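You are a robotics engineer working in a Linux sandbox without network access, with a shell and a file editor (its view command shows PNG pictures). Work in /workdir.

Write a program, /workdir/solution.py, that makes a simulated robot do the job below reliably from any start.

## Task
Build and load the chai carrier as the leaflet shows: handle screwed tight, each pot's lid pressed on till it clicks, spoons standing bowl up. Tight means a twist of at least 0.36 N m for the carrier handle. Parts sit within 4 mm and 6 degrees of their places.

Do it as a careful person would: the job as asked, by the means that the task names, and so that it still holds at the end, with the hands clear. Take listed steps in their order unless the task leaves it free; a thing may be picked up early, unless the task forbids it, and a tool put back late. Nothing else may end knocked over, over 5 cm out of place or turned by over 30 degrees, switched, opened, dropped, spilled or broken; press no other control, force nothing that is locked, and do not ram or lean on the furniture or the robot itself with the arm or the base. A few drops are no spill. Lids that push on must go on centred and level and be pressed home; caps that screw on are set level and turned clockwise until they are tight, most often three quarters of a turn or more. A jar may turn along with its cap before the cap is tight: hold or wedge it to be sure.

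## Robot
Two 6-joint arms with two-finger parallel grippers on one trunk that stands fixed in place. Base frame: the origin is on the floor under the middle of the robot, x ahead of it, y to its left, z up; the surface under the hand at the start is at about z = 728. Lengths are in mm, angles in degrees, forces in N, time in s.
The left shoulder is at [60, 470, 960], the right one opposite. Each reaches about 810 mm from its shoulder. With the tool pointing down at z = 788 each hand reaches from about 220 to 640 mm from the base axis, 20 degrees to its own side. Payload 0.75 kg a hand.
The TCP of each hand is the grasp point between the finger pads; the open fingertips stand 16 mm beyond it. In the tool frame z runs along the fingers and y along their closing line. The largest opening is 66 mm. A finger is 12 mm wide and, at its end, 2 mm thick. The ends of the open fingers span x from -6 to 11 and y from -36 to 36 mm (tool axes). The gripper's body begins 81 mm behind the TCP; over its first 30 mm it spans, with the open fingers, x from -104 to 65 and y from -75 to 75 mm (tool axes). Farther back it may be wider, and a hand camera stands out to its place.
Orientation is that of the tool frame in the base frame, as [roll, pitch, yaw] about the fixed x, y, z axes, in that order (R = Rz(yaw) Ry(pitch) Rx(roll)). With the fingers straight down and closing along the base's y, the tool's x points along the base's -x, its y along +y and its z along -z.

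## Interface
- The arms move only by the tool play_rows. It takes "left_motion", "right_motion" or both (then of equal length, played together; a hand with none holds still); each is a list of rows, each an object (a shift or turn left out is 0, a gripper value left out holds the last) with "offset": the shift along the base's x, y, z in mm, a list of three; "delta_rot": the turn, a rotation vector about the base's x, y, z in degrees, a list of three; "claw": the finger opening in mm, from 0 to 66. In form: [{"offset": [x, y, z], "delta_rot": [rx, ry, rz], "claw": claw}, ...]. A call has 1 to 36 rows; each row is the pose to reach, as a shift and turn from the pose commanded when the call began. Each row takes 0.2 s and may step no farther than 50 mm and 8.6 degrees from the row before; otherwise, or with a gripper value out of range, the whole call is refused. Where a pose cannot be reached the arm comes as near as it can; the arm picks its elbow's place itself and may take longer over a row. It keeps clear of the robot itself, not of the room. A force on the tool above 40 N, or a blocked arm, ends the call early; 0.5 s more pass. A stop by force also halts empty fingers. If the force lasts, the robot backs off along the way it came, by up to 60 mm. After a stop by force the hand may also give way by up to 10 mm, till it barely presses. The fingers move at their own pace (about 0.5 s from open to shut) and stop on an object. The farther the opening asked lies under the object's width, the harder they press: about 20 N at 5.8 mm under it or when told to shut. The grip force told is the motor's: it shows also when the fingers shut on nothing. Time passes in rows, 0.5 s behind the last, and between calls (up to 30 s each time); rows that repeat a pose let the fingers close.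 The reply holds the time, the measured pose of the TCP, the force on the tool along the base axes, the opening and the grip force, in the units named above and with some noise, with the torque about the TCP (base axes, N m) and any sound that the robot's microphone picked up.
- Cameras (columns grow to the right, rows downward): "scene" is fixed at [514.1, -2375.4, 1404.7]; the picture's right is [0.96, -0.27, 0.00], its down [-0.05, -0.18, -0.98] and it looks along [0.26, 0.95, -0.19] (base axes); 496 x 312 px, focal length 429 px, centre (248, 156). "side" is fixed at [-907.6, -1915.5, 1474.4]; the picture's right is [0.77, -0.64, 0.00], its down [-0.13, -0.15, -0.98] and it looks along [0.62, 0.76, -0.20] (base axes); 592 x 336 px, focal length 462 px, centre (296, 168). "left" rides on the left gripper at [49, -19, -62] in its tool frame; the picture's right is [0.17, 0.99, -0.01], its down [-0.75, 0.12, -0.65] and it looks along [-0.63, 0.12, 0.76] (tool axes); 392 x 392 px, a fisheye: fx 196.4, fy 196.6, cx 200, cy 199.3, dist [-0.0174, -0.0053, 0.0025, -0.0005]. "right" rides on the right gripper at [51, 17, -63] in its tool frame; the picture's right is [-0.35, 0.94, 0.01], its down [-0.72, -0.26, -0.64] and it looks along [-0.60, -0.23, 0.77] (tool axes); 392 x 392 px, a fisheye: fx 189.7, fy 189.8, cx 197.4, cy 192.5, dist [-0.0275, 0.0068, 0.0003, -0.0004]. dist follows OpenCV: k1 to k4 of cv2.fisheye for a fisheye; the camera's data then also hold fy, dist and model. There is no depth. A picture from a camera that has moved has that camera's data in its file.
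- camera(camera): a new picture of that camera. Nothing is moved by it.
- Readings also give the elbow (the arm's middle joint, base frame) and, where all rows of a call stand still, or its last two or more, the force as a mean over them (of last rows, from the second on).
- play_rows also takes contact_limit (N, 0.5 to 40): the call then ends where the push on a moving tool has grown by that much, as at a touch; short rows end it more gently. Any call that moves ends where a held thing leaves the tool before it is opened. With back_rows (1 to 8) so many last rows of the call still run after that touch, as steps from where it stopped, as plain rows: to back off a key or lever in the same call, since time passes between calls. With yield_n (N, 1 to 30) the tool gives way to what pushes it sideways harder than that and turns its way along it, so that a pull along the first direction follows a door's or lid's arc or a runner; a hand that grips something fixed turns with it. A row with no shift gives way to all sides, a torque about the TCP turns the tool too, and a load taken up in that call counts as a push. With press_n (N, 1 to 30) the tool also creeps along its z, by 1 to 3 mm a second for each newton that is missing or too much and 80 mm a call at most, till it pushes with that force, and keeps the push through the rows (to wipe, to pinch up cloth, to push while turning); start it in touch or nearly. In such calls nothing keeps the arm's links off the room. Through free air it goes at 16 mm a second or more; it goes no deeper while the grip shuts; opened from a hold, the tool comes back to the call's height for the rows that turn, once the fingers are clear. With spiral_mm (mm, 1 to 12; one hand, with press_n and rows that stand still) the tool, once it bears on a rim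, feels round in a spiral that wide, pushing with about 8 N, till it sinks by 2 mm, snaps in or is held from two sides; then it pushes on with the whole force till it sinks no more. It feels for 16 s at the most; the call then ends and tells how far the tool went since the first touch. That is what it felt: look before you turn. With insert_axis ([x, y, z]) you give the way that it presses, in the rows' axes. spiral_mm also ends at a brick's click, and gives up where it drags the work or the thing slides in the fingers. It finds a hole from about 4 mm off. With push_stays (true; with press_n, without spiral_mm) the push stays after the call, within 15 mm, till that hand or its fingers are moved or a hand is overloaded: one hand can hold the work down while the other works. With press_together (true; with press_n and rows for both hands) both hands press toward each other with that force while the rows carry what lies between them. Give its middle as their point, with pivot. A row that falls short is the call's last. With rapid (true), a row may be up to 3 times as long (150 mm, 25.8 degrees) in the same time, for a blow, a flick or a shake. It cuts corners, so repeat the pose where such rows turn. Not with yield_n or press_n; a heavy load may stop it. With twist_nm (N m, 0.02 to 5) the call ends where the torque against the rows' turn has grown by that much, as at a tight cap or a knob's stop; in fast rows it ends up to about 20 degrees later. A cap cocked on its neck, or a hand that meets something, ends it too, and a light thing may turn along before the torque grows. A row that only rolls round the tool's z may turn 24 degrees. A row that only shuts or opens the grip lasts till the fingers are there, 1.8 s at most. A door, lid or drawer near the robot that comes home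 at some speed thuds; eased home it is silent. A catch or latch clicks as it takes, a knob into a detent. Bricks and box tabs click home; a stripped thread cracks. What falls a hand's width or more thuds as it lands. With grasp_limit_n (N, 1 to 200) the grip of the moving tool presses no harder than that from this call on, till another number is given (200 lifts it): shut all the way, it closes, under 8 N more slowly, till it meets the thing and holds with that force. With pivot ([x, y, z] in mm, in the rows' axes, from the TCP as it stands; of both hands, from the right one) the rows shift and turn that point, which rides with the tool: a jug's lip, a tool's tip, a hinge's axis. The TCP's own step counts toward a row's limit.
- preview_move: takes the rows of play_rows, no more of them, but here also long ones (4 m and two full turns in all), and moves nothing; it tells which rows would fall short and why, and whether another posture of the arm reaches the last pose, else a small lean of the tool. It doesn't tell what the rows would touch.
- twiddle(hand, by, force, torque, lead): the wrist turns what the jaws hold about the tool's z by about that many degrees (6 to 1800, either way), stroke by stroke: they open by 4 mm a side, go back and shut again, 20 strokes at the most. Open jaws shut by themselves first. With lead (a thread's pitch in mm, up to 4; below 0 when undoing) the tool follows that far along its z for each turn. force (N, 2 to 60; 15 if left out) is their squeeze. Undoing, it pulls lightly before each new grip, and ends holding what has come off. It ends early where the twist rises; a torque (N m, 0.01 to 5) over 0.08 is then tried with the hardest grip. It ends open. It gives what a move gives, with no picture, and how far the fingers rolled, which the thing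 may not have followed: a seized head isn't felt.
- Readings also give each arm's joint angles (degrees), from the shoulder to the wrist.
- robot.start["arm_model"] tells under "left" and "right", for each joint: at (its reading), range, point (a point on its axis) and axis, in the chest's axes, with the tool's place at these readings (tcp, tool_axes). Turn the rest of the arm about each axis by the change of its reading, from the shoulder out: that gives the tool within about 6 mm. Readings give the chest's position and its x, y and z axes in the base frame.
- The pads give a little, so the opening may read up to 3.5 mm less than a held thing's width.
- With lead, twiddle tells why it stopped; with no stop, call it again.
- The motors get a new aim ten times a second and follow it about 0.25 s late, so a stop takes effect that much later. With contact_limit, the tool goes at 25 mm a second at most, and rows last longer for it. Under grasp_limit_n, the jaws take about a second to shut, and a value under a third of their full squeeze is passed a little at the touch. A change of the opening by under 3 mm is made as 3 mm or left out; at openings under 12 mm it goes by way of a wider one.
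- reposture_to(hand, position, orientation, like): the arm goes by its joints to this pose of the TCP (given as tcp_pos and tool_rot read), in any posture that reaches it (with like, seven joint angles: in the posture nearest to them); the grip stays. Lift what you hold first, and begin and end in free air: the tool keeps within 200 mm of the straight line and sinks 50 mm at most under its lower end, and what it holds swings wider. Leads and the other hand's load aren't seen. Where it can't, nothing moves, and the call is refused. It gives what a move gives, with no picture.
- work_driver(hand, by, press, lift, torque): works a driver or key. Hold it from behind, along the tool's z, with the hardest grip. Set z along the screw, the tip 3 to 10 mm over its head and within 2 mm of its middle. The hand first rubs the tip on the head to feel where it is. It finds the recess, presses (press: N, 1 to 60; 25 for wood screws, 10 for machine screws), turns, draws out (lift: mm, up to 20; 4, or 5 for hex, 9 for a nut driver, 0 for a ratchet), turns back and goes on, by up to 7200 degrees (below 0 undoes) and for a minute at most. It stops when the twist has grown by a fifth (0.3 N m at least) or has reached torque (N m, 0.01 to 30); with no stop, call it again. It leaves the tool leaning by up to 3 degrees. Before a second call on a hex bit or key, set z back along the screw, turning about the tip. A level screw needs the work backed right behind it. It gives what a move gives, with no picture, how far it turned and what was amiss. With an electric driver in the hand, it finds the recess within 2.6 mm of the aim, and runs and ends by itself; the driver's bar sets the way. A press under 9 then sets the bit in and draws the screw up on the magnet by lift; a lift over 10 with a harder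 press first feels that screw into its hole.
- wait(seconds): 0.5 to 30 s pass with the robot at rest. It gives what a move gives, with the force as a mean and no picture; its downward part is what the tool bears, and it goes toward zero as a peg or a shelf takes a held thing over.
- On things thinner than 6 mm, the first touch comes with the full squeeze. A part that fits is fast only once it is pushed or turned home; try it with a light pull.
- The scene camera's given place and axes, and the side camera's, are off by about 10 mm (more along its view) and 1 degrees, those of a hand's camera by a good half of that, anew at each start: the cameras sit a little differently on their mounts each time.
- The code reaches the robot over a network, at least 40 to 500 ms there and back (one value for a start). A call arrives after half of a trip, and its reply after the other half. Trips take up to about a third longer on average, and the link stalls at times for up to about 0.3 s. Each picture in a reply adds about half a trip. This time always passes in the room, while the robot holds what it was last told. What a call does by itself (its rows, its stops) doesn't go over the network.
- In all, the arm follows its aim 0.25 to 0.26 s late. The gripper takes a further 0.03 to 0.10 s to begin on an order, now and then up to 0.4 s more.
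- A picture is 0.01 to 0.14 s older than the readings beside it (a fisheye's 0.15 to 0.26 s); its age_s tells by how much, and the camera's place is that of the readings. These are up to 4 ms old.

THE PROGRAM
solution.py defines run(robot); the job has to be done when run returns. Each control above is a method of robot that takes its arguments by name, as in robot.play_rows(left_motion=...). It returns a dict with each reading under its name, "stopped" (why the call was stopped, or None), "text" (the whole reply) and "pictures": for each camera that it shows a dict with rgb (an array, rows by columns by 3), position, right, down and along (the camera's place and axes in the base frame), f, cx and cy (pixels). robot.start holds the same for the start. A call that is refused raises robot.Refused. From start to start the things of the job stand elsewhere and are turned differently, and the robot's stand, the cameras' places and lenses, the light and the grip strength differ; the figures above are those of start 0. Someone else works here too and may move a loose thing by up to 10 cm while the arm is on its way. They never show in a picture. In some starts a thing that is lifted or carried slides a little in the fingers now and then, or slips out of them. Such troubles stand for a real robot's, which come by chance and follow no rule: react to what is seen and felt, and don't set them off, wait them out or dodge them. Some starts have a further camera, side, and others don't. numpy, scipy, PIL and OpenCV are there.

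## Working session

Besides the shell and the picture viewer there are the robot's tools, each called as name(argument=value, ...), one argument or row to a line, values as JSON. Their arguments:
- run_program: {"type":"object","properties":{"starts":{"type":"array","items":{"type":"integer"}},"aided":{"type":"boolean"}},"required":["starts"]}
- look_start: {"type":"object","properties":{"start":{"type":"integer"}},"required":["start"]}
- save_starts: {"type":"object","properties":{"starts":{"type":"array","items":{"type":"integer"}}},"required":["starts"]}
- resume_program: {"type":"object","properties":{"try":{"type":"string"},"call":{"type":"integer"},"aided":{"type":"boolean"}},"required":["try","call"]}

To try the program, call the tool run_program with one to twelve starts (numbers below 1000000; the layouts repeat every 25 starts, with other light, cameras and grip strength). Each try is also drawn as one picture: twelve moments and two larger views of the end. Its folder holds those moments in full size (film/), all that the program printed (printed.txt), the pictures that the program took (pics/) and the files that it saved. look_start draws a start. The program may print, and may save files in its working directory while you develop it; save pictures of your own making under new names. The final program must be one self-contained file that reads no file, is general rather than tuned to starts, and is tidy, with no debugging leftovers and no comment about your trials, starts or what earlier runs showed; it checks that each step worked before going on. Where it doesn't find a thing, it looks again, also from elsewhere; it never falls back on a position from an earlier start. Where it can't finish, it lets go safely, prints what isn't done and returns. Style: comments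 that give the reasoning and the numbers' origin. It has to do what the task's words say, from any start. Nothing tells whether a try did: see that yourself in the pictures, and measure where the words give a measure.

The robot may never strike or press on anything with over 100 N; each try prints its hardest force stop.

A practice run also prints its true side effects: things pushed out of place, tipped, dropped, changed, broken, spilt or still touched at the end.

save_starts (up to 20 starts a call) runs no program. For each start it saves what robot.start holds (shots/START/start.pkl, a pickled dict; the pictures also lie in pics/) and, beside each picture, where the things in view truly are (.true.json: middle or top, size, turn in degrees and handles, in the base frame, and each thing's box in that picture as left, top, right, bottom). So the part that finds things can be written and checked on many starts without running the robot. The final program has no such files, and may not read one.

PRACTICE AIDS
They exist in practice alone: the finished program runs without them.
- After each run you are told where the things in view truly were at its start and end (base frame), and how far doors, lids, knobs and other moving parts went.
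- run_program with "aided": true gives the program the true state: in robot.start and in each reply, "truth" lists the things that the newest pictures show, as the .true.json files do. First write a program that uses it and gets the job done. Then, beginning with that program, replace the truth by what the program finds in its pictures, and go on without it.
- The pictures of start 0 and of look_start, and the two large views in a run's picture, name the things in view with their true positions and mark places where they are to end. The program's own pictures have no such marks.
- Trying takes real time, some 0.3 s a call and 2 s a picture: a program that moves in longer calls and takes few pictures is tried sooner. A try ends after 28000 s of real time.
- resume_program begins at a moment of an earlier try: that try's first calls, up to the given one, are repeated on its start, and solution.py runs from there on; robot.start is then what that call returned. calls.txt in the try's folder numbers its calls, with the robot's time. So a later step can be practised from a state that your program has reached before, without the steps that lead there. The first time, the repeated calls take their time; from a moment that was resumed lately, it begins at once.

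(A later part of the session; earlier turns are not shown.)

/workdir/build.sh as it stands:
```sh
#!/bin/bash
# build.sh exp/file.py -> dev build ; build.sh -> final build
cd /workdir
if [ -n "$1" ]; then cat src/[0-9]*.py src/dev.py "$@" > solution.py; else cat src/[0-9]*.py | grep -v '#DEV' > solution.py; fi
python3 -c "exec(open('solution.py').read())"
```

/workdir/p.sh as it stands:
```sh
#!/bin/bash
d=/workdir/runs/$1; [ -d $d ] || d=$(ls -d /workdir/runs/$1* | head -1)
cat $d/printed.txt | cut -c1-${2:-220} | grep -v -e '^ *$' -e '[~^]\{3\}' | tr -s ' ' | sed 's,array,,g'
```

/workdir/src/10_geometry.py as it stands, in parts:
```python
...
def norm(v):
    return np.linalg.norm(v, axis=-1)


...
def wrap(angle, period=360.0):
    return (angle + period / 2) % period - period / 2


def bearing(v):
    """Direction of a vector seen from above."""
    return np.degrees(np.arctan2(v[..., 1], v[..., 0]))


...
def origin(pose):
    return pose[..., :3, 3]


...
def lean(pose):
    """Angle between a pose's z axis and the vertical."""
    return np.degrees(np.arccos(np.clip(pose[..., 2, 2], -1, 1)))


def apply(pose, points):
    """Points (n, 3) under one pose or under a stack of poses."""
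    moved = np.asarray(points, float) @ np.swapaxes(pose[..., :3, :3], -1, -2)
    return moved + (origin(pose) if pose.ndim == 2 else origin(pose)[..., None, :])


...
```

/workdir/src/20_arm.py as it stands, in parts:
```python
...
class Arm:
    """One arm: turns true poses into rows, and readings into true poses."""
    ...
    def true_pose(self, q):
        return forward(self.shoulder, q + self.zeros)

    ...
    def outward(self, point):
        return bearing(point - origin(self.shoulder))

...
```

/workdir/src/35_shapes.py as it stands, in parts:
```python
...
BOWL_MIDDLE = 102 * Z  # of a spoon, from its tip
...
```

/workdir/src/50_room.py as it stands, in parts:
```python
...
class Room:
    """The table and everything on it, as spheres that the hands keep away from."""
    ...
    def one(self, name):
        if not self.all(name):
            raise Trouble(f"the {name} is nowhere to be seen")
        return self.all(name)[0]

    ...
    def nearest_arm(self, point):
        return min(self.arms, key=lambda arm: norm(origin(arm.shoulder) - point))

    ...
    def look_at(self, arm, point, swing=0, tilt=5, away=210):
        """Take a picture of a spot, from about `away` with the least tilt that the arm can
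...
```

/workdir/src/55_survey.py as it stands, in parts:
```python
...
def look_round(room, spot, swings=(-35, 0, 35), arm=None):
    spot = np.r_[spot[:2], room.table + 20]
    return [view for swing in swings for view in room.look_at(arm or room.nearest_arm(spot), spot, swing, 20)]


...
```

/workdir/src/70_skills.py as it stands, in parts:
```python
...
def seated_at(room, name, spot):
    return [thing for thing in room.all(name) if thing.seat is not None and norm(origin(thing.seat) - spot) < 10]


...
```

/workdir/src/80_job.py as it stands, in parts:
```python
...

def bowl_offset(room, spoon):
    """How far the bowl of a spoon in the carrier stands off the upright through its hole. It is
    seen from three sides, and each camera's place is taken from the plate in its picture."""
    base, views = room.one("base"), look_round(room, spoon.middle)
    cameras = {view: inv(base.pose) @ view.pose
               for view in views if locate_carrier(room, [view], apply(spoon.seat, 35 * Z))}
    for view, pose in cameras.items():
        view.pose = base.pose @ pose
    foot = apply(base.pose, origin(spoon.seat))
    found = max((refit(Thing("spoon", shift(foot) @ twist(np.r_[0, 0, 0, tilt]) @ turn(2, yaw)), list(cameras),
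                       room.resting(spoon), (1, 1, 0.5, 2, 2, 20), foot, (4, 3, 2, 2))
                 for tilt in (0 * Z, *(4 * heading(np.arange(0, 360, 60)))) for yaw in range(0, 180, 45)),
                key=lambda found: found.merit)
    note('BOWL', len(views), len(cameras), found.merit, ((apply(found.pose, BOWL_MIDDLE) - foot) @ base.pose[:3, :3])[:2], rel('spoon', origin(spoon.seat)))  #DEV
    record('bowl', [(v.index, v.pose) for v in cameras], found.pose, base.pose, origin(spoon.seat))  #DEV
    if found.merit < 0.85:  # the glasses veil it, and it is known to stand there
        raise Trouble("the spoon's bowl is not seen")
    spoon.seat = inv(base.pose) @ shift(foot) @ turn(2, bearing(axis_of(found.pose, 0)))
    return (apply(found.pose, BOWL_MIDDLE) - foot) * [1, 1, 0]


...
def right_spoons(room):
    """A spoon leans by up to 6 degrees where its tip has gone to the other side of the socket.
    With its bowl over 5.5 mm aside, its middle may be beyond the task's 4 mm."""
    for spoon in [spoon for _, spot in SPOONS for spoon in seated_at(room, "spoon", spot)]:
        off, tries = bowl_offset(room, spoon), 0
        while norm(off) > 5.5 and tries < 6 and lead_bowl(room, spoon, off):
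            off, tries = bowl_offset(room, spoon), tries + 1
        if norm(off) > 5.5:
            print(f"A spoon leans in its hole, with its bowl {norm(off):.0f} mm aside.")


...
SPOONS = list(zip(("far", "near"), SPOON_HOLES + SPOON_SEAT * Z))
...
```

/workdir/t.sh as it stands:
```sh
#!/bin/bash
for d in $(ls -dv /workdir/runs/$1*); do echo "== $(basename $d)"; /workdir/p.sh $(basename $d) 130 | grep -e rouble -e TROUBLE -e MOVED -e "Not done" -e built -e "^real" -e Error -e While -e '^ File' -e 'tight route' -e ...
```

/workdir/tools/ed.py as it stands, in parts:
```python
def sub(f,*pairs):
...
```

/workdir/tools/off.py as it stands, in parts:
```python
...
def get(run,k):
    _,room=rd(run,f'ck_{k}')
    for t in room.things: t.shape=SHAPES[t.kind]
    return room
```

```bash
cd /workdir && cp -r src src_bak_089 && sed -n '/def outward/,/^    def [a-z_]*(/p' src/20_arm.py; sed -n '/def nearest_arm/,/^    def [a-z_]*(/p' src/50_room.py; grep -n "^def wrap" -A4 src/10_geometry.py; grep -n "^def bearing" -A4 src/10_geometry.py;  grep -n "^def aimed" -A6 src/*.py; grep -n "^def past_deck" -A8 src/*.py; grep -n "^def seated_at" -A4 src/*.py
cd tools && cat > e.py <<'E'
from ed import *
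sub('80_job.py',
'''def bowl_offset(room, spoon):
    """How far the bowl of a spoon in the carrier stands off the upright through its hole. It is
    seen from three sides, and each camera's place is taken from the plate in its picture."""
    base, views = room.one("base"), look_round(room, spoon.middle)
''',
'''def look_at_bowl(room, spoon):
    """Pictures of a spoon in the carrier from three sides or more. The handle's bar hides it
    from across the carrier, so the far spoon takes both hands' cameras."""
    base, views = room.one("base"), []
    bowl = apply(base.pose @ spoon.seat, BOWL_MIDDLE)
    across, nearest = bearing(bowl - origin(base.pose)), room.nearest_arm(bowl)
    for arm in (nearest, nearest.partner):
        if len(views) < 3:
            views += [view for swing in (-35, 0, 35) if abs(wrap(arm.outward(bowl) + swing - across)) > 22
                      for view in room.look_at(arm, bowl, swing, 20, 140)]
    return views


def bowl_offset(room, spoon):
    """How far the bowl of a spoon in the carrier stands off the upright through its hole.
    Each camera's place is taken from the plate in its picture."""
    base, views = room.one("base"), look_at_bowl(room, spoon)
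''',
'''    With its bowl over 5.5 mm aside, its middle may be beyond the task's 4 mm."""''',
'''    With its bowl within 5 mm, it leans by under 4 degrees and its middle is within the task's 4 mm."""''',
'while norm(off) > 5.5 and','while norm(off) > 5 and',
'if norm(off) > 5.5:','if norm(off) > 5:')
E
python3 e.py && cat > sp5.py <<'E'
from off import *
def travel(s,arm,goal): arm.q=goal
Room.travel=travel
Arm.look=lambda a:(a.side,a.true_pose(a.q))
for d in sorted(glob.glob('/workdir/runs/089_*')):
    run=d.split('/')[-1]
    room=get(run,18);base=room.one('base');out=[]
    for _,spot in SPOONS:
        spoon=seated_at(room,'spoon',spot)[0];bowl=apply(spoon.pose,BOWL_MIDDLE)
        o=[]
        for side,p in look_at_bowl(room,spoon):
            arm=[a for a in room.arms if a.side==side][0];e=origin(p@arm.mount)
            o.append((side[0],round(bearing(bowl-e)),round(180-lean(p)),round(norm(bowl-e)),round(origin(p)[2]-room.table)))
        out.append(o)
    print(run[9:],*out,sep='\n   ',flush=True)
E
timeout 500 python3 sp5.py
```

```text
    def outward(self, point):
        return bearing(point - origin(self.shoulder))

    def play(self, commands, claw=None, **options):
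    def nearest_arm(self, point):
        return min(self.arms, key=lambda arm: norm(origin(arm.shoulder) - point))

    def resting(self, but=None):
36:def wrap(angle, period=360.0):
37-    return (angle + period / 2) % period - period / 2
38-
39-
40-def bearing(v):
40:def bearing(v):
41-    """Direction of a vector seen from above."""
42-    return np.degrees(np.arctan2(v[..., 1], v[..., 0]))
43-
44-
src/10_geometry.py:121:def aimed(point, azimuth, tilt, roll=0.0):
src/10_geometry.py-122-    """Tool pose whose fingers point `tilt` off straight down, toward `azimuth`.
src/10_geometry.py-123-    Without roll the closing line is level and the hand's camera is underneath."""
src/10_geometry.py-124-    return shift(point) @ turn(2, azimuth) @ turn(1, 180.0 - np.asarray(tilt)) @ turn(2, roll)
src/10_geometry.py-125-
src/10_geometry.py-126-
src/10_geometry.py-127-def slopes_of(function, values, step=0.01):
src/30_view.py:39:def past_deck(eye, points):
src/30_view.py-40-    """Whether lines of sight pass the robot's own deck, whose edge shows at x = 172, z = 840."""
src/30_view.py-41-    way, edge_at = points - eye, np.array([172, 0, 840]) - eye
src/30_view.py-42-    return (edge_at[..., 0] < 0) | (way[..., 2] > edge_at[..., 2]) | (np.cross(way, edge_at)[..., 1] > 0)
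src/30_view.py-43-
src/30_view.py-44-
src/30_view.py-45-class View:
src/30_view.py-46-    """A picture of a hand camera with the place that it was taken from."""
src/30_view.py-47-
src/70_skills.py:385:def seated_at(room, name, spot):
src/70_skills.py-386-    return [thing for thing in room.all(name) if thing.seat is not None and norm(origin(thing.seat) - spot) < 10]
src/70_skills.py-387-
src/70_skills.py-388-
src/70_skills.py-389-def on_stud(room, arm):
130023
   [('r', 24, 20, 226, 253), ('r', 59, 20, 226, 253), ('l', -80, 52, 277, 214), ('l', -44, 40, 265, 236)]
   [('r', -4, 20, 226, 253), ('r', 31, 20, 226, 253), ('r', 66, 20, 226, 253)]
140049
   [('r', 32, 24, 222, 253), ('r', 68, 28, 226, 251), ('l', -74, 40, 251, 237), ('l', -39, 32, 243, 247)]
   [('r', 4, 20, 218, 254), ('r', 39, 20, 218, 254), ('r', 74, 20, 218, 254)]
150075
   [('r', 33, 24, 249, 252), ('r', 69, 32, 257, 246), ('l', -72, 32, 250, 246), ('l', -36, 24, 242, 252)]
   [('l', -76, 20, 238, 254), ('l', -41, 20, 238, 254), ('l', -6, 20, 238, 254)]
160101
   [('r', 34, 24, 239, 253), ('r', 69, 28, 243, 251), ('l', -76, 40, 260, 237), ('l', -41, 32, 252, 247)]
   [('r', 4, 20, 235, 255), ('r', 39, 20, 235, 255), ('r', 74, 20, 235, 255)]
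170127
   [('l', -59, 20, 238, 255), ('l', -24, 20, 238, 255), ('r', 47, 40, 249, 237), ('r', 83, 52, 261, 215)]
   [('l', -67, 20, 238, 255), ('l', -32, 20, 238, 255), ('l', 3, 20, 238, 255)]
180153
   [('l', -69, 24, 235, 253), ('l', -33, 20, 231, 254), ('r', 40, 28, 237, 250), ('r', 76, 40, 249, 237)]
   [('l', -75, 20, 231, 254), ('l', -40, 20, 231, 254), ('l', -5, 20, 231, 254)]
190179
   [('l', -71, 28, 247, 250), ('l', -36, 24, 244, 253), ('r', 38, 24, 237, 253), ('r', 73, 32, 244, 247)]
   [('r', 8, 20, 233, 254), ('r', 43, 20, 233, 254), ('r', 78, 20, 233, 254)]
200205
   [('r', 34, 24, 245, 252), ('r', 70, 32, 253, 246), ('l', -73, 36, 249, 242), ('l', -38, 28, 241, 250)]
   [('r', 5, 20, 241, 254), ('r', 40, 20, 241, 254), ('r', 75, 20, 241, 254)]
210231
   [('l', -73, 28, 239, 251), ('l', -37, 20, 231, 255), ('r', 37, 24, 245, 253), ('r', 72, 28, 249, 251)]
   [('l', -79, 20, 231, 255), ('l', -44, 20, 231, 255), ('l', -9, 20, 231, 255)]
220257
   [('r', 33, 20, 241, 255), ('r', 68, 20, 241, 255), ('l', -84, 40, 254, 237), ('l', -49, 32, 247, 247)]
   [('r', 8, 20, 241, 255), ('r', 43, 20, 241, 255), ('r', 78, 20, 241, 255)]
230283
   [('r', 30, 20, 232, 254), ('r', 65, 24, 236, 253), ('l', -74, 40, 267, 237), ('l', -38, 32, 259, 247)]
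   [('r', 2, 20, 232, 254), ('r', 37, 20, 232, 254), ('r', 72, 20, 232, 254)]
240315
   [('r', 32, 24, 236, 253), ('r', 68, 28, 240, 250), ('l', -75, 40, 249, 237), ('l', -40, 32, 241, 247)]
   [('r', 3, 20, 232, 254), ('r', 38, 20, 232, 254), ('r', 73, 20, 232, 254)]
```

```bash
cd /workdir && ./build.sh exp/full.py && grep -n "truth" src/[0-9]*.py | head
```

```text
src/40_calib.py:2:# Calibration. The readings are degrees off the truth, so each arm first measures itself:
```

run_program(
  starts=[250009,260035,270061,280087,290113,300139,310166,320192,330218,340244,350270,360296],
  aided=true,
)

```text
start 250009: the program ran to its end; ended at 1040 s after 540 calls; force stops 0; side effects: none; picture: runs/091_start250009/film.png
truly, at the start (base frame, mm): carrier base middle [601.0, -79.0, 763.0], turned -94.0 degrees; spacer sleeve middle [457.0, -454.0, 752.0], turned -26.0 degrees; ring plate middle [411.0, -46.0, 752.0], turned 98.0 degrees; cutting glass middle [740.0, -329.0, 777.0], turned -16.0 degrees; cutting glass middle [392.0, 264.0, 777.0], turned 90.0 degrees; cutting glass middle [472.0, 202.0, 777.0], turned -4.0 degrees; cutting glass middle [486.0, 276.0, 777.0], turned 7.0 degrees; cutting glass middle [586.0, -325.0, 777.0], turned -39.0 degrees; cutting glass middle [569.0, 240.0, 777.0], turned 143.0 degrees; white sugar pot middle [373.0, 180.0, 770.0], turned -159.0 degrees; green fennel pot middle [601.0, 170.0, 770.0], turned -176.0 degrees; stirring spoon middle [350.0, -336.0, 801.0], turned -179.0 degrees; stirring spoon middle [375.0, -368.0, 801.0], turned 131.0 degrees; carrier handle middle [366.0, -489.0, 747.0], turned -116.0 degrees; white pot lid middle [496.0, -408.0, 748.0], turned 38.0 degrees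; green pot lid middle [457.0, -264.0, 748.0], turned 100.0 degrees
truly, at the end (base frame, mm): carrier base middle [585.0, -95.0, 763.0], turned -105.0 degrees; spacer sleeve middle [586.0, -95.0, 757.0], turned 76.0 degrees; ring plate middle [586.0, -94.0, 775.0], turned 75.0 degrees; cutting glass middle [740.0, -329.0, 777.0], turned -16.0 degrees; cutting glass middle [392.0, 264.0, 777.0], turned 90.0 degrees; cutting glass middle [471.0, 200.0, 777.0], turned -9.0 degrees; cutting glass middle [486.0, 276.0, 777.0], turned 7.0 degrees; cutting glass middle [586.0, -325.0, 777.0], turned -39.0 degrees; cutting glass middle [569.0, 240.0, 777.0], turned 143.0 degrees; white sugar pot middle [373.0, 180.0, 770.0], turned -159.0 degrees; green fennel pot middle [601.0, 170.0, 770.0], turned -176.0 degrees; stirring spoon middle [350.0, -336.0, 801.0], turned -179.0 degrees; stirring spoon middle [375.0, -368.0, 801.0], turned 131.0 degrees; carrier handle middle [585.0, -95.0, 852.0], turned 55.0 degrees; white pot lid middle [496.0, -408.0, 748.0], turned 38.0 degrees; green pot lid middle [457.0, -264.0, 748.0], turned 100.0 degrees

start 260035: the program ran to its end; ended at 1679 s after 959 calls; force stops 0; side effects: none; picture: runs/091_start260035/film.png
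truly, at the start (base frame, mm): carrier base middle [538.0, 106.0, 744.0], turned -79.0 degrees; spacer sleeve middle [479.0, -291.0, 733.0], turned -127.0 degrees; ring plate middle [350.0, 88.0, 734.0], turned -77.0 degrees; cutting glass middle [305.0, 299.0, 759.0], turned -41.0 degrees; cutting glass middle [585.0, -160.0, 759.0], turned 17.0 degrees; cutting glass middle [224.0, 388.0, 759.0], turned 0.0 degrees; cutting glass middle [393.0, 354.0, 759.0], turned 146.0 degrees; cutting glass middle [548.0, 398.0, 759.0], turned 7.0 degrees; cutting glass middle [614.0, 505.0, 759.0], turned -144.0 degrees; white sugar pot middle [418.0, 458.0, 751.0], turned -132.0 degrees; green fennel pot middle [428.0, -318.0, 751.0], turned -53.0 degrees; stirring spoon middle [398.0, -167.0, 782.0], turned -104.0 degrees; stirring spoon middle [404.0, -208.0, 782.0], turned -5.0 degrees; carrier handle middle [450.0, -223.0, 728.0], turned 136.0 degrees; white pot lid middle [684.0, -230.0, 730.0], turned 57.0 degrees; green pot lid middle [570.0, -251.0, 730.0], turned 86.0 degrees
truly, at the end (base frame, mm): carrier base middle [524.0, 117.0, 744.0], turned -73.0 degrees; spacer sleeve middle [524.0, 117.0, 738.0], turned -25.0 degrees; ring plate middle [524.0, 118.0, 756.0], turned 107.0 degrees; cutting glass middle [501.0, 60.0, 764.0], turned -115.0 degrees; cutting glass middle [577.0, 81.0, 764.0], turned 113.0 degrees; cutting glass middle [525.0, 252.0, 764.0], turned -44.0 degrees; cutting glass middle [547.0, 177.0, 764.0], turned -115.0 degrees; cutting glass middle [470.0, 154.0, 764.0], turned 154.0 degrees; cutting glass middle [448.0, 227.0, 764.0], turned 3.0 degrees; white sugar pot middle [598.0, 7.0, 756.0], turned 87.0 degrees; green fennel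 pot middle [522.0, -16.0, 756.0], turned 64.0 degrees; stirring spoon middle [580.0, 136.0, 781.0], turned -175.0 degrees; stirring spoon middle [470.0, 101.0, 781.0], turned 14.0 degrees; carrier handle middle [524.0, 117.0, 829.0], turned -164.0 degrees; white pot lid middle [598.0, 7.0, 796.0], turned 137.0 degrees; green pot lid middle [522.0, -16.0, 796.0], turned 127.0 degrees

start 270061: the program ran to its end; ended at 1765 s after 921 calls; force stops 0; side effects: none; picture: runs/091_start270061/film.png
truly, at the start (base frame, mm): carrier base middle [561.0, 24.0, 759.0], turned -92.0 degrees; spacer sleeve middle [465.0, -287.0, 748.0], turned 77.0 degrees; ring plate middle [384.0, 39.0, 749.0], turned 85.0 degrees; cutting glass middle [512.0, 280.0, 774.0], turned -39.0 degrees; cutting glass middle [525.0, -236.0, 774.0], turned -79.0 degrees; cutting glass middle [456.0, -198.0, 774.0], turned 89.0 degrees; cutting glass middle [498.0, 367.0, 774.0], turned -174.0 degrees; cutting glass middle [617.0, 256.0, 774.0], turned 100.0 degrees; cutting glass middle [356.0, 370.0, 774.0], turned -121.0 degrees; white sugar pot middle [690.0, 334.0, 766.0], turned -16.0 degrees; green fennel pot middle [360.0, 263.0, 766.0], turned -153.0 degrees; stirring spoon middle [350.0, -304.0, 797.0], turned -55.0 degrees; stirring spoon middle [335.0, -345.0, 797.0], turned -36.0 degrees; carrier handle middle [315.0, -246.0, 743.0], turned 138.0 degrees; white pot lid middle [546.0, -310.0, 745.0], turned 3.0 degrees; green pot lid middle [654.0, -292.0, 745.0], turned -13.0 degrees
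truly, at the end (base frame, mm): carrier base middle [544.0, 33.0, 759.0], turned -89.0 degrees; spacer sleeve middle [544.0, 32.0, 753.0], turned 4.0 degrees; ring plate middle [545.0, 32.0, 771.0], turned -90.0 degrees; cutting glass middle [504.0, 81.0, 779.0], turned -138.0 degrees; cutting glass middle [584.0, -19.0, 779.0], turned -100.0 degrees; cutting glass middle [504.0, -19.0, 779.0], turned -16.0 degrees; cutting glass middle [584.0, 161.0, 779.0], turned 136.0 degrees; cutting glass middle [585.0, 81.0, 779.0], turned -7.0 degrees; cutting glass middle [503.0, 160.0, 779.0], turned 129.0 degrees; white sugar pot middle [585.0, -96.0, 771.0], turned -78.0 degrees; green fennel pot middle [504.0, -96.0, 771.0], turned -84.0 degrees; stirring spoon middle [604.0, 30.0, 796.0], turned 103.0 degrees; stirring spoon middle [485.0, 31.0, 796.0], turned -25.0 degrees; carrier handle middle [544.0, 33.0, 844.0], turned -168.0 degrees; white pot lid middle [585.0, -96.0, 811.0], turned 34.0 degrees; green pot lid middle [504.0, -96.0, 811.0], turned 56.0 degrees

start 280087: the program ran to its end; ended at 1585 s after 892 calls; force stops 0; side effects: none; picture: runs/091_start280087/film.png
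truly, at the start (base frame, mm): carrier base middle [555.0, 8.0, 748.0], turned -80.0 degrees; spacer sleeve middle [431.0, -396.0, 736.0], turned -127.0 degrees; ring plate middle [360.0, -7.0, 737.0], turned 99.0 degrees; cutting glass middle [330.0, 217.0, 762.0], turned 150.0 degrees; cutting glass middle [357.0, 328.0, 762.0], turned 14.0 degrees; cutting glass middle [434.0, 241.0, 762.0], turned -159.0 degrees; cutting glass middle [250.0, 322.0, 762.0], turned -171.0 degrees; cutting glass middle [472.0, 321.0, 762.0], turned 152.0 degrees; cutting glass middle [557.0, 275.0, 762.0], turned -164.0 degrees; white sugar pot middle [362.0, -448.0, 754.0], turned 66.0 degrees; green fennel pot middle [443.0, -285.0, 754.0], turned -156.0 degrees; stirring spoon middle [359.0, -290.0, 786.0], turned -71.0 degrees; stirring spoon middle [373.0, -332.0, 786.0], turned -87.0 degrees; carrier handle middle [545.0, -282.0, 731.0], turned 121.0 degrees; white pot lid middle [624.0, -203.0, 733.0], turned 176.0 degrees; green pot lid middle [584.0, -362.0, 733.0], turned -99.0 degrees
truly, at the end (base frame, mm): carrier base middle [542.0, 10.0, 748.0], turned -82.0 degrees; spacer sleeve middle [542.0, 10.0, 741.0], turned 39.0 degrees; ring plate middle [542.0, 10.0, 760.0], turned 99.0 degrees; cutting glass middle [589.0, -33.0, 767.0], turned -171.0 degrees; cutting glass middle [561.0, 142.0, 767.0], turned -11.0 degrees; cutting glass middle [511.0, -45.0, 767.0], turned 138.0 degrees; cutting glass middle [481.0, 130.0, 767.0], turned 78.0 degrees; cutting glass middle [492.0, 54.0, 767.0], turned -35.0 degrees; cutting glass middle [573.0, 64.0, 767.0], turned 26.0 degrees; white sugar pot middle [600.0, -110.0, 759.0], turned 126.0 degrees; green fennel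 pot middle [521.0, -123.0, 759.0], turned 157.0 degrees; stirring spoon middle [485.0, 0.0, 785.0], turned 43.0 degrees; stirring spoon middle [600.0, 19.0, 785.0], turned -69.0 degrees; carrier handle middle [542.0, 10.0, 832.0], turned -176.0 degrees; white pot lid middle [600.0, -110.0, 799.0], turned -136.0 degrees; green pot lid middle [521.0, -123.0, 799.0], turned -25.0 degrees

start 290113: the program ran to its end; ended at 1697 s after 992 calls; force stops 0; side effects: none; picture: runs/091_start290113/film.png
truly, at the start (base frame, mm): carrier base middle [610.0, 28.0, 761.0], turned -88.0 degrees; spacer sleeve middle [528.0, -338.0, 750.0], turned -170.0 degrees; ring plate middle [410.0, 35.0, 751.0], turned 93.0 degrees; cutting glass middle [460.0, -244.0, 776.0], turned -84.0 degrees; cutting glass middle [375.0, 360.0, 776.0], turned -111.0 degrees; cutting glass middle [583.0, 251.0, 776.0], turned -74.0 degrees; cutting glass middle [479.0, 357.0, 776.0], turned -91.0 degrees; cutting glass middle [754.0, 384.0, 776.0], turned 18.0 degrees; cutting glass middle [386.0, 262.0, 776.0], turned -13.0 degrees; white sugar pot middle [534.0, -208.0, 768.0], turned -169.0 degrees; green fennel pot middle [489.0, 267.0, 768.0], turned 142.0 degrees; stirring spoon middle [387.0, -258.0, 799.0], turned -109.0 degrees; stirring spoon middle [384.0, -300.0, 799.0], turned 18.0 degrees; carrier handle middle [325.0, -259.0, 747.0], turned 159.0 degrees; white pot lid middle [610.0, -331.0, 747.0], turned -111.0 degrees; green pot lid middle [694.0, -189.0, 747.0], turned -38.0 degrees
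truly, at the end (base frame, mm): carrier base middle [592.0, 27.0, 761.0], turned -82.0 degrees; ring plate middle [592.0, 28.0, 773.0], turned 98.0 degrees; cutting glass middle [638.0, -16.0, 781.0], turned -165.0 degrees; cutting glass middle [544.0, 70.0, 781.0], turned 78.0 degrees; cutting glass middle [559.0, -27.0, 781.0], turned -85.0 degrees; cutting glass middle [612.0, 160.0, 781.0], turned -102.0 degrees; cutting glass middle [533.0, 149.0, 781.0], turned -113.0 degrees; cutting glass middle [624.0, 82.0, 781.0], turned 136.0 degrees; white sugar pot middle [648.0, -94.0, 773.0], turned -100.0 degrees; green fennel pot middle [568.0, -107.0, 773.0], turned -159.0 degrees; stirring spoon middle [646.0, 34.0, 798.0], turned 118.0 degrees; stirring spoon middle [533.0, 18.0, 798.0], turned -36.0 degrees; carrier handle middle [592.0, 27.0, 846.0], turned -159.0 degrees; white pot lid middle [648.0, -94.0, 813.0], turned -72.0 degrees; green pot lid middle [568.0, -107.0, 813.0], turned 70.0 degrees; spoon block middle [386.0, -251.0, 751.0], turned -90.0 degrees

start 300139: the program ran to its end; ended at 1666 s after 927 calls; force stops 0; side effects: none; picture: runs/091_start300139/film.png
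truly, at the start (base frame, mm): carrier base middle [567.0, 1.0, 743.0], turned -63.0 degrees; spacer sleeve middle [645.0, -403.0, 732.0], turned 68.0 degrees; ring plate middle [375.0, -47.0, 733.0], turned -70.0 degrees; cutting glass middle [521.0, -382.0, 758.0], turned -159.0 degrees; cutting glass middle [294.0, 250.0, 758.0], turned -129.0 degrees; cutting glass middle [623.0, 258.0, 758.0], turned 19.0 degrees; cutting glass middle [546.0, -271.0, 758.0], turned -155.0 degrees; cutting glass middle [500.0, 265.0, 758.0], turned 49.0 degrees; cutting glass middle [301.0, 169.0, 758.0], turned -8.0 degrees; white sugar pot middle [372.0, 244.0, 750.0], turned -65.0 degrees; green fennel pot middle [556.0, 341.0, 750.0], turned 108.0 degrees; stirring spoon middle [399.0, -323.0, 781.0], turned -92.0 degrees; stirring spoon middle [407.0, -367.0, 781.0], turned 164.0 degrees; carrier handle middle [396.0, -466.0, 727.0], turned -114.0 degrees; white pot lid middle [716.0, -340.0, 729.0], turned 99.0 degrees; green pot lid middle [670.0, -231.0, 729.0], turned -135.0 degrees
truly, at the end (base frame, mm): carrier base middle [553.0, 0.0, 743.0], turned -67.0 degrees; ring plate middle [553.0, -1.0, 755.0], turned -67.0 degrees; cutting glass middle [609.0, -32.0, 763.0], turned 174.0 degrees; cutting glass middle [497.0, 29.0, 763.0], turned 84.0 degrees; cutting glass middle [466.0, 100.0, 763.0], turned -8.0 degrees; cutting glass middle [536.0, -63.0, 763.0], turned -62.0 degrees; cutting glass middle [539.0, 133.0, 763.0], turned 23.0 degrees; cutting glass middle [570.0, 59.0, 763.0], turned 156.0 degrees; white sugar pot middle [640.0, -104.0, 755.0], turned -100.0 degrees; green fennel pot middle [567.0, -135.0, 755.0], turned 121.0 degrees; stirring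 spoon middle [607.0, 24.0, 780.0], turned 108.0 degrees; stirring spoon middle [500.0, -27.0, 780.0], turned -107.0 degrees; carrier handle middle [553.0, 0.0, 828.0], turned 165.0 degrees; white pot lid middle [640.0, -104.0, 795.0], turned -149.0 degrees; green pot lid middle [567.0, -135.0, 795.0], turned 168.0 degrees; spoon block middle [394.0, -317.0, 733.0], turned -78.0 degrees

start 310166: the program ran to its end; ended at 2143 s after 1156 calls; force stops 0; side effects: none; picture: runs/091_start310166/film.png
truly, at the start (base frame, mm): carrier base middle [544.0, 133.0, 748.0], turned -86.0 degrees; spacer sleeve middle [568.0, -253.0, 737.0], turned 34.0 degrees; ring plate middle [330.0, 95.0, 737.0], turned 94.0 degrees; cutting glass middle [504.0, -177.0, 763.0], turned -75.0 degrees; cutting glass middle [388.0, 333.0, 763.0], turned 11.0 degrees; cutting glass middle [383.0, 441.0, 763.0], turned 88.0 degrees; cutting glass middle [274.0, 360.0, 763.0], turned -62.0 degrees; cutting glass middle [624.0, 402.0, 763.0], turned -37.0 degrees; cutting glass middle [589.0, -105.0, 763.0], turned 14.0 degrees; white sugar pot middle [505.0, 340.0, 755.0], turned -94.0 degrees; green fennel pot middle [494.0, 448.0, 755.0], turned 167.0 degrees; stirring spoon middle [354.0, -178.0, 786.0], turned -77.0 degrees; stirring spoon middle [367.0, -220.0, 786.0], turned -14.0 degrees; carrier handle middle [386.0, -283.0, 732.0], turned -67.0 degrees; white pot lid middle [429.0, -152.0, 733.0], turned -137.0 degrees; green pot lid middle [674.0, -218.0, 733.0], turned 66.0 degrees
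truly, at the end (base frame, mm): carrier base middle [530.0, 131.0, 748.0], turned -83.0 degrees; spacer sleeve middle [530.0, 132.0, 742.0], turned 126.0 degrees; ring plate middle [531.0, 131.0, 760.0], turned -83.0 degrees; cutting glass middle [577.0, 85.0, 768.0], turned 67.0 degrees; cutting glass middle [564.0, 185.0, 768.0], turned 148.0 degrees; cutting glass middle [475.0, 252.0, 768.0], turned -24.0 degrees; cutting glass middle [485.0, 176.0, 768.0], turned 125.0 degrees; cutting glass middle [555.0, 264.0, 768.0], turned -80.0 degrees; cutting glass middle [496.0, 78.0, 768.0], turned 51.0 degrees; white sugar pot middle [586.0, 9.0, 760.0], turned -87.0 degrees; green fennel pot middle [506.0, -2.0, 760.0], turned 110.0 degrees; stirring spoon middle [587.0, 138.0, 785.0], turned -93.0 degrees; stirring spoon middle [471.0, 126.0, 785.0], turned 14.0 degrees; carrier handle middle [530.0, 131.0, 833.0], turned -164.0 degrees; white pot lid middle [586.0, 9.0, 800.0], turned -79.0 degrees; green pot lid middle [506.0, -2.0, 800.0], turned -178.0 degrees

start 320192: the program ran to its end; ended at 1746 s after 967 calls; force stops 0; side effects: none; picture: runs/091_start320192/film.png
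truly, at the start (base frame, mm): carrier base middle [556.0, 44.0, 744.0], turned -93.0 degrees; spacer sleeve middle [368.0, -404.0, 733.0], turned 89.0 degrees; ring plate middle [372.0, 23.0, 733.0], turned -88.0 degrees; cutting glass middle [493.0, -358.0, 759.0], turned -33.0 degrees; cutting glass middle [336.0, 348.0, 759.0], turned -64.0 degrees; cutting glass middle [438.0, 237.0, 759.0], turned 177.0 degrees; cutting glass middle [461.0, 359.0, 759.0], turned -6.0 degrees; cutting glass middle [609.0, 266.0, 759.0], turned 24.0 degrees; cutting glass middle [353.0, 247.0, 759.0], turned -168.0 degrees; white sugar pot middle [599.0, 355.0, 751.0], turned -66.0 degrees; green fennel pot middle [611.0, -354.0, 751.0], turned 70.0 degrees; stirring spoon middle [363.0, -253.0, 782.0], turned -164.0 degrees; stirring spoon middle [360.0, -292.0, 782.0], turned -6.0 degrees; carrier handle middle [589.0, -228.0, 728.0], turned 31.0 degrees; white pot lid middle [456.0, -234.0, 729.0], turned 99.0 degrees; green pot lid middle [683.0, -306.0, 729.0], turned -102.0 degrees
truly, at the end (base frame, mm): carrier base middle [536.0, 36.0, 744.0], turned -90.0 degrees; spacer sleeve middle [536.0, 35.0, 738.0], turned -145.0 degrees; ring plate middle [537.0, 36.0, 756.0], turned -90.0 degrees; cutting glass middle [577.0, -14.0, 764.0], turned -93.0 degrees; cutting glass middle [496.0, 163.0, 764.0], turned -76.0 degrees; cutting glass middle [574.0, 86.0, 764.0], turned -163.0 degrees; cutting glass middle [577.0, 165.0, 764.0], turned -46.0 degrees; cutting glass middle [496.0, -14.0, 764.0], turned 94.0 degrees; cutting glass middle [497.0, 85.0, 764.0], turned 17.0 degrees; white sugar pot middle [575.0, -94.0, 756.0], turned -35.0 degrees; green fennel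 pot middle [495.0, -92.0, 756.0], turned 169.0 degrees; stirring spoon middle [476.0, 33.0, 781.0], turned 165.0 degrees; stirring spoon middle [595.0, 36.0, 781.0], turned -74.0 degrees; carrier handle middle [536.0, 36.0, 828.0], turned 176.0 degrees; white pot lid middle [575.0, -94.0, 795.0], turned 93.0 degrees; green pot lid middle [495.0, -92.0, 795.0], turned 18.0 degrees

start 330218: the program ran to its end; ended at 1685 s after 929 calls; force stops 0; side effects: none; picture: runs/091_start330218/film.png
truly, at the start (base frame, mm): carrier base middle [598.0, -67.0, 754.0], turned -85.0 degrees; spacer sleeve middle [429.0, -512.0, 743.0], turned 144.0 degrees; ring plate middle [391.0, -104.0, 744.0], turned 96.0 degrees; cutting glass middle [670.0, 249.0, 769.0], turned -4.0 degrees; cutting glass middle [429.0, 244.0, 769.0], turned -95.0 degrees; cutting glass middle [557.0, 146.0, 769.0], turned 48.0 degrees; cutting glass middle [661.0, -456.0, 769.0], turned 131.0 degrees; cutting glass middle [312.0, 204.0, 769.0], turned -30.0 degrees; cutting glass middle [659.0, -296.0, 769.0], turned 23.0 degrees; white sugar pot middle [312.0, 106.0, 761.0], turned -172.0 degrees; green fennel pot middle [474.0, 173.0, 761.0], turned 157.0 degrees; stirring spoon middle [421.0, -395.0, 792.0], turned -73.0 degrees; stirring spoon middle [433.0, -435.0, 792.0], turned 23.0 degrees; carrier handle middle [561.0, -308.0, 738.0], turned -118.0 degrees; white pot lid middle [583.0, -477.0, 740.0], turned -50.0 degrees; green pot lid middle [734.0, -343.0, 740.0], turned -6.0 degrees
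truly, at the end (base frame, mm): carrier base middle [599.0, -69.0, 754.0], turned -88.0 degrees; spacer sleeve middle [598.0, -69.0, 748.0], turned 129.0 degrees; ring plate middle [598.0, -69.0, 767.0], turned -88.0 degrees; cutting glass middle [553.0, 57.0, 774.0], turned -33.0 degrees; cutting glass middle [634.0, 60.0, 774.0], turned -127.0 degrees; cutting glass middle [636.0, -19.0, 774.0], turned -61.0 degrees; cutting glass middle [638.0, -118.0, 774.0], turned -107.0 degrees; cutting glass middle [556.0, -21.0, 774.0], turned -177.0 degrees; cutting glass middle [559.0, -122.0, 774.0], turned 92.0 degrees; white sugar pot middle [641.0, -197.0, 766.0], turned -121.0 degrees; green fennel pot middle [561.0, -199.0, 766.0], turned 170.0 degrees; stirring spoon middle [657.0, -65.0, 791.0], turned 69.0 degrees; stirring spoon middle [542.0, -73.0, 791.0], turned 11.0 degrees; carrier handle middle [599.0, -69.0, 839.0], turned 25.0 degrees; white pot lid middle [641.0, -197.0, 806.0], turned -38.0 degrees; green pot lid middle [561.0, -199.0, 806.0], turned 123.0 degrees

start 340244: the program ran to its end; ended at 1952 s after 1117 calls; force stops 0; side effects: none; picture: runs/091_start340244/film.png
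truly, at the start (base frame, mm): carrier base middle [569.0, 105.0, 747.0], turned -95.0 degrees; spacer sleeve middle [420.0, -238.0, 736.0], turned 127.0 degrees; ring plate middle [369.0, 122.0, 736.0], turned -93.0 degrees; cutting glass middle [731.0, 309.0, 762.0], turned -52.0 degrees; cutting glass middle [434.0, 418.0, 762.0], turned -110.0 degrees; cutting glass middle [537.0, 321.0, 762.0], turned -83.0 degrees; cutting glass middle [516.0, 399.0, 762.0], turned -165.0 degrees; cutting glass middle [362.0, 349.0, 762.0], turned -117.0 degrees; cutting glass middle [358.0, -162.0, 762.0], turned -16.0 degrees; white sugar pot middle [612.0, -135.0, 754.0], turned -22.0 degrees; green fennel pot middle [642.0, 363.0, 754.0], turned 102.0 degrees; stirring spoon middle [276.0, -191.0, 785.0], turned 179.0 degrees; stirring spoon middle [270.0, -232.0, 785.0], turned -61.0 degrees; carrier handle middle [542.0, -268.0, 733.0], turned 152.0 degrees; white pot lid middle [609.0, -257.0, 732.0], turned -19.0 degrees; green pot lid middle [433.0, -119.0, 732.0], turned 8.0 degrees
truly, at the end (base frame, mm): carrier base middle [571.0, 102.0, 747.0], turned -92.0 degrees; spacer sleeve middle [572.0, 103.0, 741.0], turned -133.0 degrees; ring plate middle [571.0, 103.0, 759.0], turned 88.0 degrees; cutting glass middle [535.0, 233.0, 767.0], turned 136.0 degrees; cutting glass middle [615.0, 230.0, 767.0], turned -121.0 degrees; cutting glass middle [531.0, 56.0, 767.0], turned -99.0 degrees; cutting glass middle [533.0, 154.0, 767.0], turned -6.0 degrees; cutting glass middle [612.0, 152.0, 767.0], turned -9.0 degrees; cutting glass middle [607.0, 50.0, 767.0], turned -47.0 degrees; white sugar pot middle [605.0, -26.0, 759.0], turned 26.0 degrees; green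 fennel pot middle [526.0, -24.0, 759.0], turned 20.0 degrees; stirring spoon middle [510.0, 108.0, 784.0], turned 51.0 degrees; stirring spoon middle [629.0, 100.0, 784.0], turned -76.0 degrees; carrier handle middle [571.0, 102.0, 832.0], turned -171.0 degrees; white pot lid middle [605.0, -26.0, 799.0], turned 15.0 degrees; green pot lid middle [526.0, -24.0, 799.0], turned 1.0 degrees

start 350270: the program ran to its end; ended at 1989 s after 995 calls; force stops 0; side effects: none; picture: runs/091_start350270/film.png
truly, at the start (base frame, mm): carrier base middle [592.0, -99.0, 750.0], turned -91.0 degrees; spacer sleeve middle [677.0, -355.0, 739.0], turned -56.0 degrees; ring plate middle [405.0, -137.0, 739.0], turned -94.0 degrees; cutting glass middle [380.0, 138.0, 764.0], turned -8.0 degrees; cutting glass middle [395.0, 245.0, 764.0], turned -136.0 degrees; cutting glass middle [580.0, -492.0, 764.0], turned -1.0 degrees; cutting glass middle [522.0, 261.0, 764.0], turned 24.0 degrees; cutting glass middle [614.0, -379.0, 764.0], turned -39.0 degrees; cutting glass middle [594.0, 113.0, 764.0], turned 138.0 degrees; white sugar pot middle [677.0, 223.0, 757.0], turned 165.0 degrees; green fennel pot middle [455.0, 122.0, 757.0], turned -161.0 degrees; stirring spoon middle [423.0, -414.0, 788.0], turned -131.0 degrees; stirring spoon middle [423.0, -460.0, 788.0], turned -169.0 degrees; carrier handle middle [383.0, -388.0, 737.0], turned -39.0 degrees; white pot lid middle [663.0, -450.0, 735.0], turned -120.0 degrees; green pot lid middle [531.0, -378.0, 735.0], turned -82.0 degrees
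truly, at the end (base frame, mm): carrier base middle [583.0, -114.0, 750.0], turned -99.0 degrees; ring plate middle [582.0, -114.0, 762.0], turned 81.0 degrees; cutting glass middle [552.0, -58.0, 769.0], turned 134.0 degrees; cutting glass middle [562.0, 20.0, 769.0], turned -155.0 degrees; cutting glass middle [613.0, -170.0, 769.0], turned -82.0 degrees; cutting glass middle [642.0, 5.0, 769.0], turned 4.0 degrees; cutting glass middle [534.0, -155.0, 769.0], turned 51.0 degrees; cutting glass middle [629.0, -73.0, 769.0], turned 89.0 degrees; white sugar pot middle [599.0, -248.0, 762.0], turned 95.0 degrees; green fennel pot middle [521.0, -234.0, 762.0], turned -140.0 degrees; stirring spoon middle [526.0, -106.0, 787.0], turned -179.0 degrees; stirring spoon middle [639.0, -122.0, 787.0], turned -101.0 degrees; carrier handle middle [583.0, -114.0, 834.0], turned 176.0 degrees; white pot lid middle [599.0, -248.0, 801.0], turned -100.0 degrees; green pot lid middle [521.0, -234.0, 801.0], turned -85.0 degrees; spoon block middle [422.0, -406.0, 740.0], turned -89.0 degrees

start 360296: the program ran to its end; ended at 1916 s after 1009 calls; force stops 0; side effects: none; picture: runs/091_start360296/film.png
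truly, at the start (base frame, mm): carrier base middle [588.0, -49.0, 744.0], turned -100.0 degrees; spacer sleeve middle [285.0, -442.0, 733.0], turned 95.0 degrees; ring plate middle [395.0, -22.0, 733.0], turned 64.0 degrees; cutting glass middle [421.0, 232.0, 758.0], turned 120.0 degrees; cutting glass middle [348.0, 328.0, 758.0], turned -55.0 degrees; cutting glass middle [615.0, 165.0, 758.0], turned 84.0 degrees; cutting glass middle [490.0, 312.0, 758.0], turned -165.0 degrees; cutting glass middle [773.0, 147.0, 758.0], turned -82.0 degrees; cutting glass middle [723.0, 265.0, 758.0], turned -8.0 degrees; white sugar pot middle [509.0, -276.0, 751.0], turned -17.0 degrees; green fennel pot middle [432.0, -308.0, 751.0], turned 58.0 degrees; stirring spoon middle [308.0, -285.0, 782.0], turned -97.0 degrees; stirring spoon middle [301.0, -327.0, 782.0], turned 22.0 degrees; carrier handle middle [431.0, -380.0, 728.0], turned 87.0 degrees; white pot lid middle [608.0, -308.0, 729.0], turned -35.0 degrees; green pot lid middle [647.0, -422.0, 729.0], turned 5.0 degrees
truly, at the end (base frame, mm): carrier base middle [579.0, -54.0, 744.0], turned -96.0 degrees; spacer sleeve middle [579.0, -55.0, 738.0], turned -174.0 degrees; ring plate middle [579.0, -54.0, 756.0], turned 84.0 degrees; cutting glass middle [533.0, -100.0, 763.0], turned 54.0 degrees; cutting glass middle [544.0, 0.0, 763.0], turned -169.0 degrees; cutting glass middle [613.0, -109.0, 763.0], turned -132.0 degrees; cutting glass middle [624.0, -8.0, 763.0], turned -110.0 degrees; cutting glass middle [551.0, 75.0, 763.0], turned -140.0 degrees; cutting glass middle [630.0, 69.0, 763.0], turned -93.0 degrees; white sugar pot middle [605.0, -185.0, 756.0], turned 8.0 degrees; green fennel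 pot middle [525.0, -177.0, 756.0], turned 141.0 degrees; stirring spoon middle [636.0, -60.0, 781.0], turned 71.0 degrees; stirring spoon middle [523.0, -48.0, 781.0], turned 12.0 degrees; carrier handle middle [579.0, -54.0, 828.0], turned -164.0 degrees; white pot lid middle [605.0, -185.0, 795.0], turned -38.0 degrees; green pot lid middle [525.0, -177.0, 795.0], turned 79.0 degrees
```

```bash
cd /workdir && ./t.sh 091 22
```

```text
== 091_start250009
Trouble with the handle screwed on tight: the right arm cannot reach [425. -29. 912.].
[258/71] TROUBLE Trouble at screw_on_handle>move
Trouble with the handle screwed on tight: the right arm cannot reach [425. -29. 912.].
[282/74] TROUBLE Trouble at screw_on_handle>move
Trouble with the handle screwed on tight: the right arm cannot reach [425. -29. 913.].
[339/93] TROUBLE Trouble at screw_on_handle>move
Trouble with the handle screwed on tight: the right arm cannot reach [425. -29. 912.].
[392/112] TROUBLE Trouble at screw_on_handle>move
Trouble with the handle screwed on tight: the right arm cannot reach [425. -29. 912.].
[449/131] TROUBLE Trouble at screw_on_handle>move
Not done: the handle screwed on tight; glass 1 in its hole; glass 2 in its hole; glass 3 in its hole; glass 4 in its hole; glass 5
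real 1239 MB 708 cpu 148
== 091_start260035
The carrier is built and loaded.
real 2574 MB 688 cpu 239
== 091_start270061
[150/52] !!MOVED ring plate [379.0, 43.0, 795.0] [355.0, 52.0, 749.0] 0 hands [192, 529]
[150/52] robot says {'stopped': 'stopped in row 9 (left hand): the held thing left the tool; the commanded pose is now the meas
Trouble with the ring plate on the base: the plate has slipped out of the fingers.
[150/52] TROUBLE Trouble at fit_plate>sink_plate>travel>_devfollow>follow>play
The carrier is built and loaded.
real 2431 MB 395 cpu 191
== 091_start280087
The carrier is built and loaded.
real 2468 MB 729 cpu 217
== 091_start290113
Trouble with the carrier and the plate's rest back in their places: no hand can get at the rest.
[800/131] TROUBLE Trouble at put_back>move_rest>pick>grasp>get_ready
Trouble with the carrier and the plate's rest back in their places: no hand can get at the rest.
[812/135] TROUBLE Trouble at put_back>move_rest>pick>grasp>get_ready
The carrier is built and loaded.
real 2438 MB 709 cpu 205
== 091_start300139
[633/107] robot says {'stopped': 'stopped in row 7 (left hand): the held thing left the tool; the commanded pose is now the mea
Trouble with the white pot in its hole: the white pot has slipped out of the fingers.
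[633/107] TROUBLE Trouble at insert>fetch>pick>move>_devfollow>follow>play
The carrier is built and loaded.
real 2581 MB 705 cpu 266
== 091_start310166
Trouble with the handle screwed on tight: no grip on the handle leads to its place.
[318/92] TROUBLE Trouble at screw_on_handle>insert>fetch
Trouble with the handle screwed on tight: no grip on the handle leads to its place.
[428/120] TROUBLE Trouble at screw_on_handle>insert>fetch
The carrier is built and loaded.
real 2963 MB 690 cpu 432
== 091_start320192
The carrier is built and loaded.
real 2620 MB 698 cpu 227
== 091_start330218
[208/62] tight route 0.15
The carrier is built and loaded.
real 2634 MB 396 cpu 188
== 091_start340244
[562/91] !!MOVED cutting glass [434.0, 418.0, 762.0] [500.0, 378.0, 762.0] 0 hands [107, 833]
Trouble with glass 5 in its hole: the glass is not where it should be.
[564/92] TROUBLE Trouble at insert>fetch>pick>grasp>look_closely
[886/138] robot says {'stopped': 'stopped in row 4 (right hand): the held thing left the tool; the commanded pose is now the me
Trouble with the carrier and the plate's rest back in their places: the rest has slipped out of the fingers.
[886/138] TROUBLE Trouble at put_back>move_rest>pick>move>_devfollow>follow>play
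Trouble with the carrier and the plate's rest back in their places: the fingers closed to 0.0 mm on the rest.
[907/143] TROUBLE Trouble at put_back>move_rest>pick>grasp
Trouble with the carrier and the plate's rest back in their places: the rest is nowhere to be seen.
[954/164] TROUBLE Trouble at put_back>one
Trouble with the carrier and the plate's rest back in their places: the rest is nowhere to be seen.
[997/183] TROUBLE Trouble at put_back>one
Trouble with the carrier and the plate's rest back in their places: the rest is nowhere to be seen.
[1038/201] TROUBLE Trouble at put_back>one
Not done: the carrier and the plate's rest back in their places.
real 2662 MB 658 cpu 255
== 091_start350270
The carrier is built and loaded.
real 2665 MB 396 cpu 223
== 091_start360296
[540/85] !!MOVED cutting glass [348.0, 328.0, 758.0] [356.0, 271.0, 758.0] 0 hands [124, 727]
Trouble with glass 4 in its hole: the glass is not where it should be.
[542/86] TROUBLE Trouble at insert>fetch>pick>grasp>look_closely
[649/105] !!MOVED cutting glass [773.0, 147.0, 758.0] [727.0, 127.0, 758.0] 0 hands [179, 700]
[913/145] robot says {'stopped': 'stopped in row 13 (left hand): the held thing left the tool; the commanded pose is now the me
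Trouble with the carrier and the plate's rest back in their places: the rest has slipped out of the fingers.
[913/145] TROUBLE Trouble at put_back>move_rest>put_down>travel>_devfollow>follow>play
The carrier is built and loaded.
real 2739 MB 697 cpu 281
```

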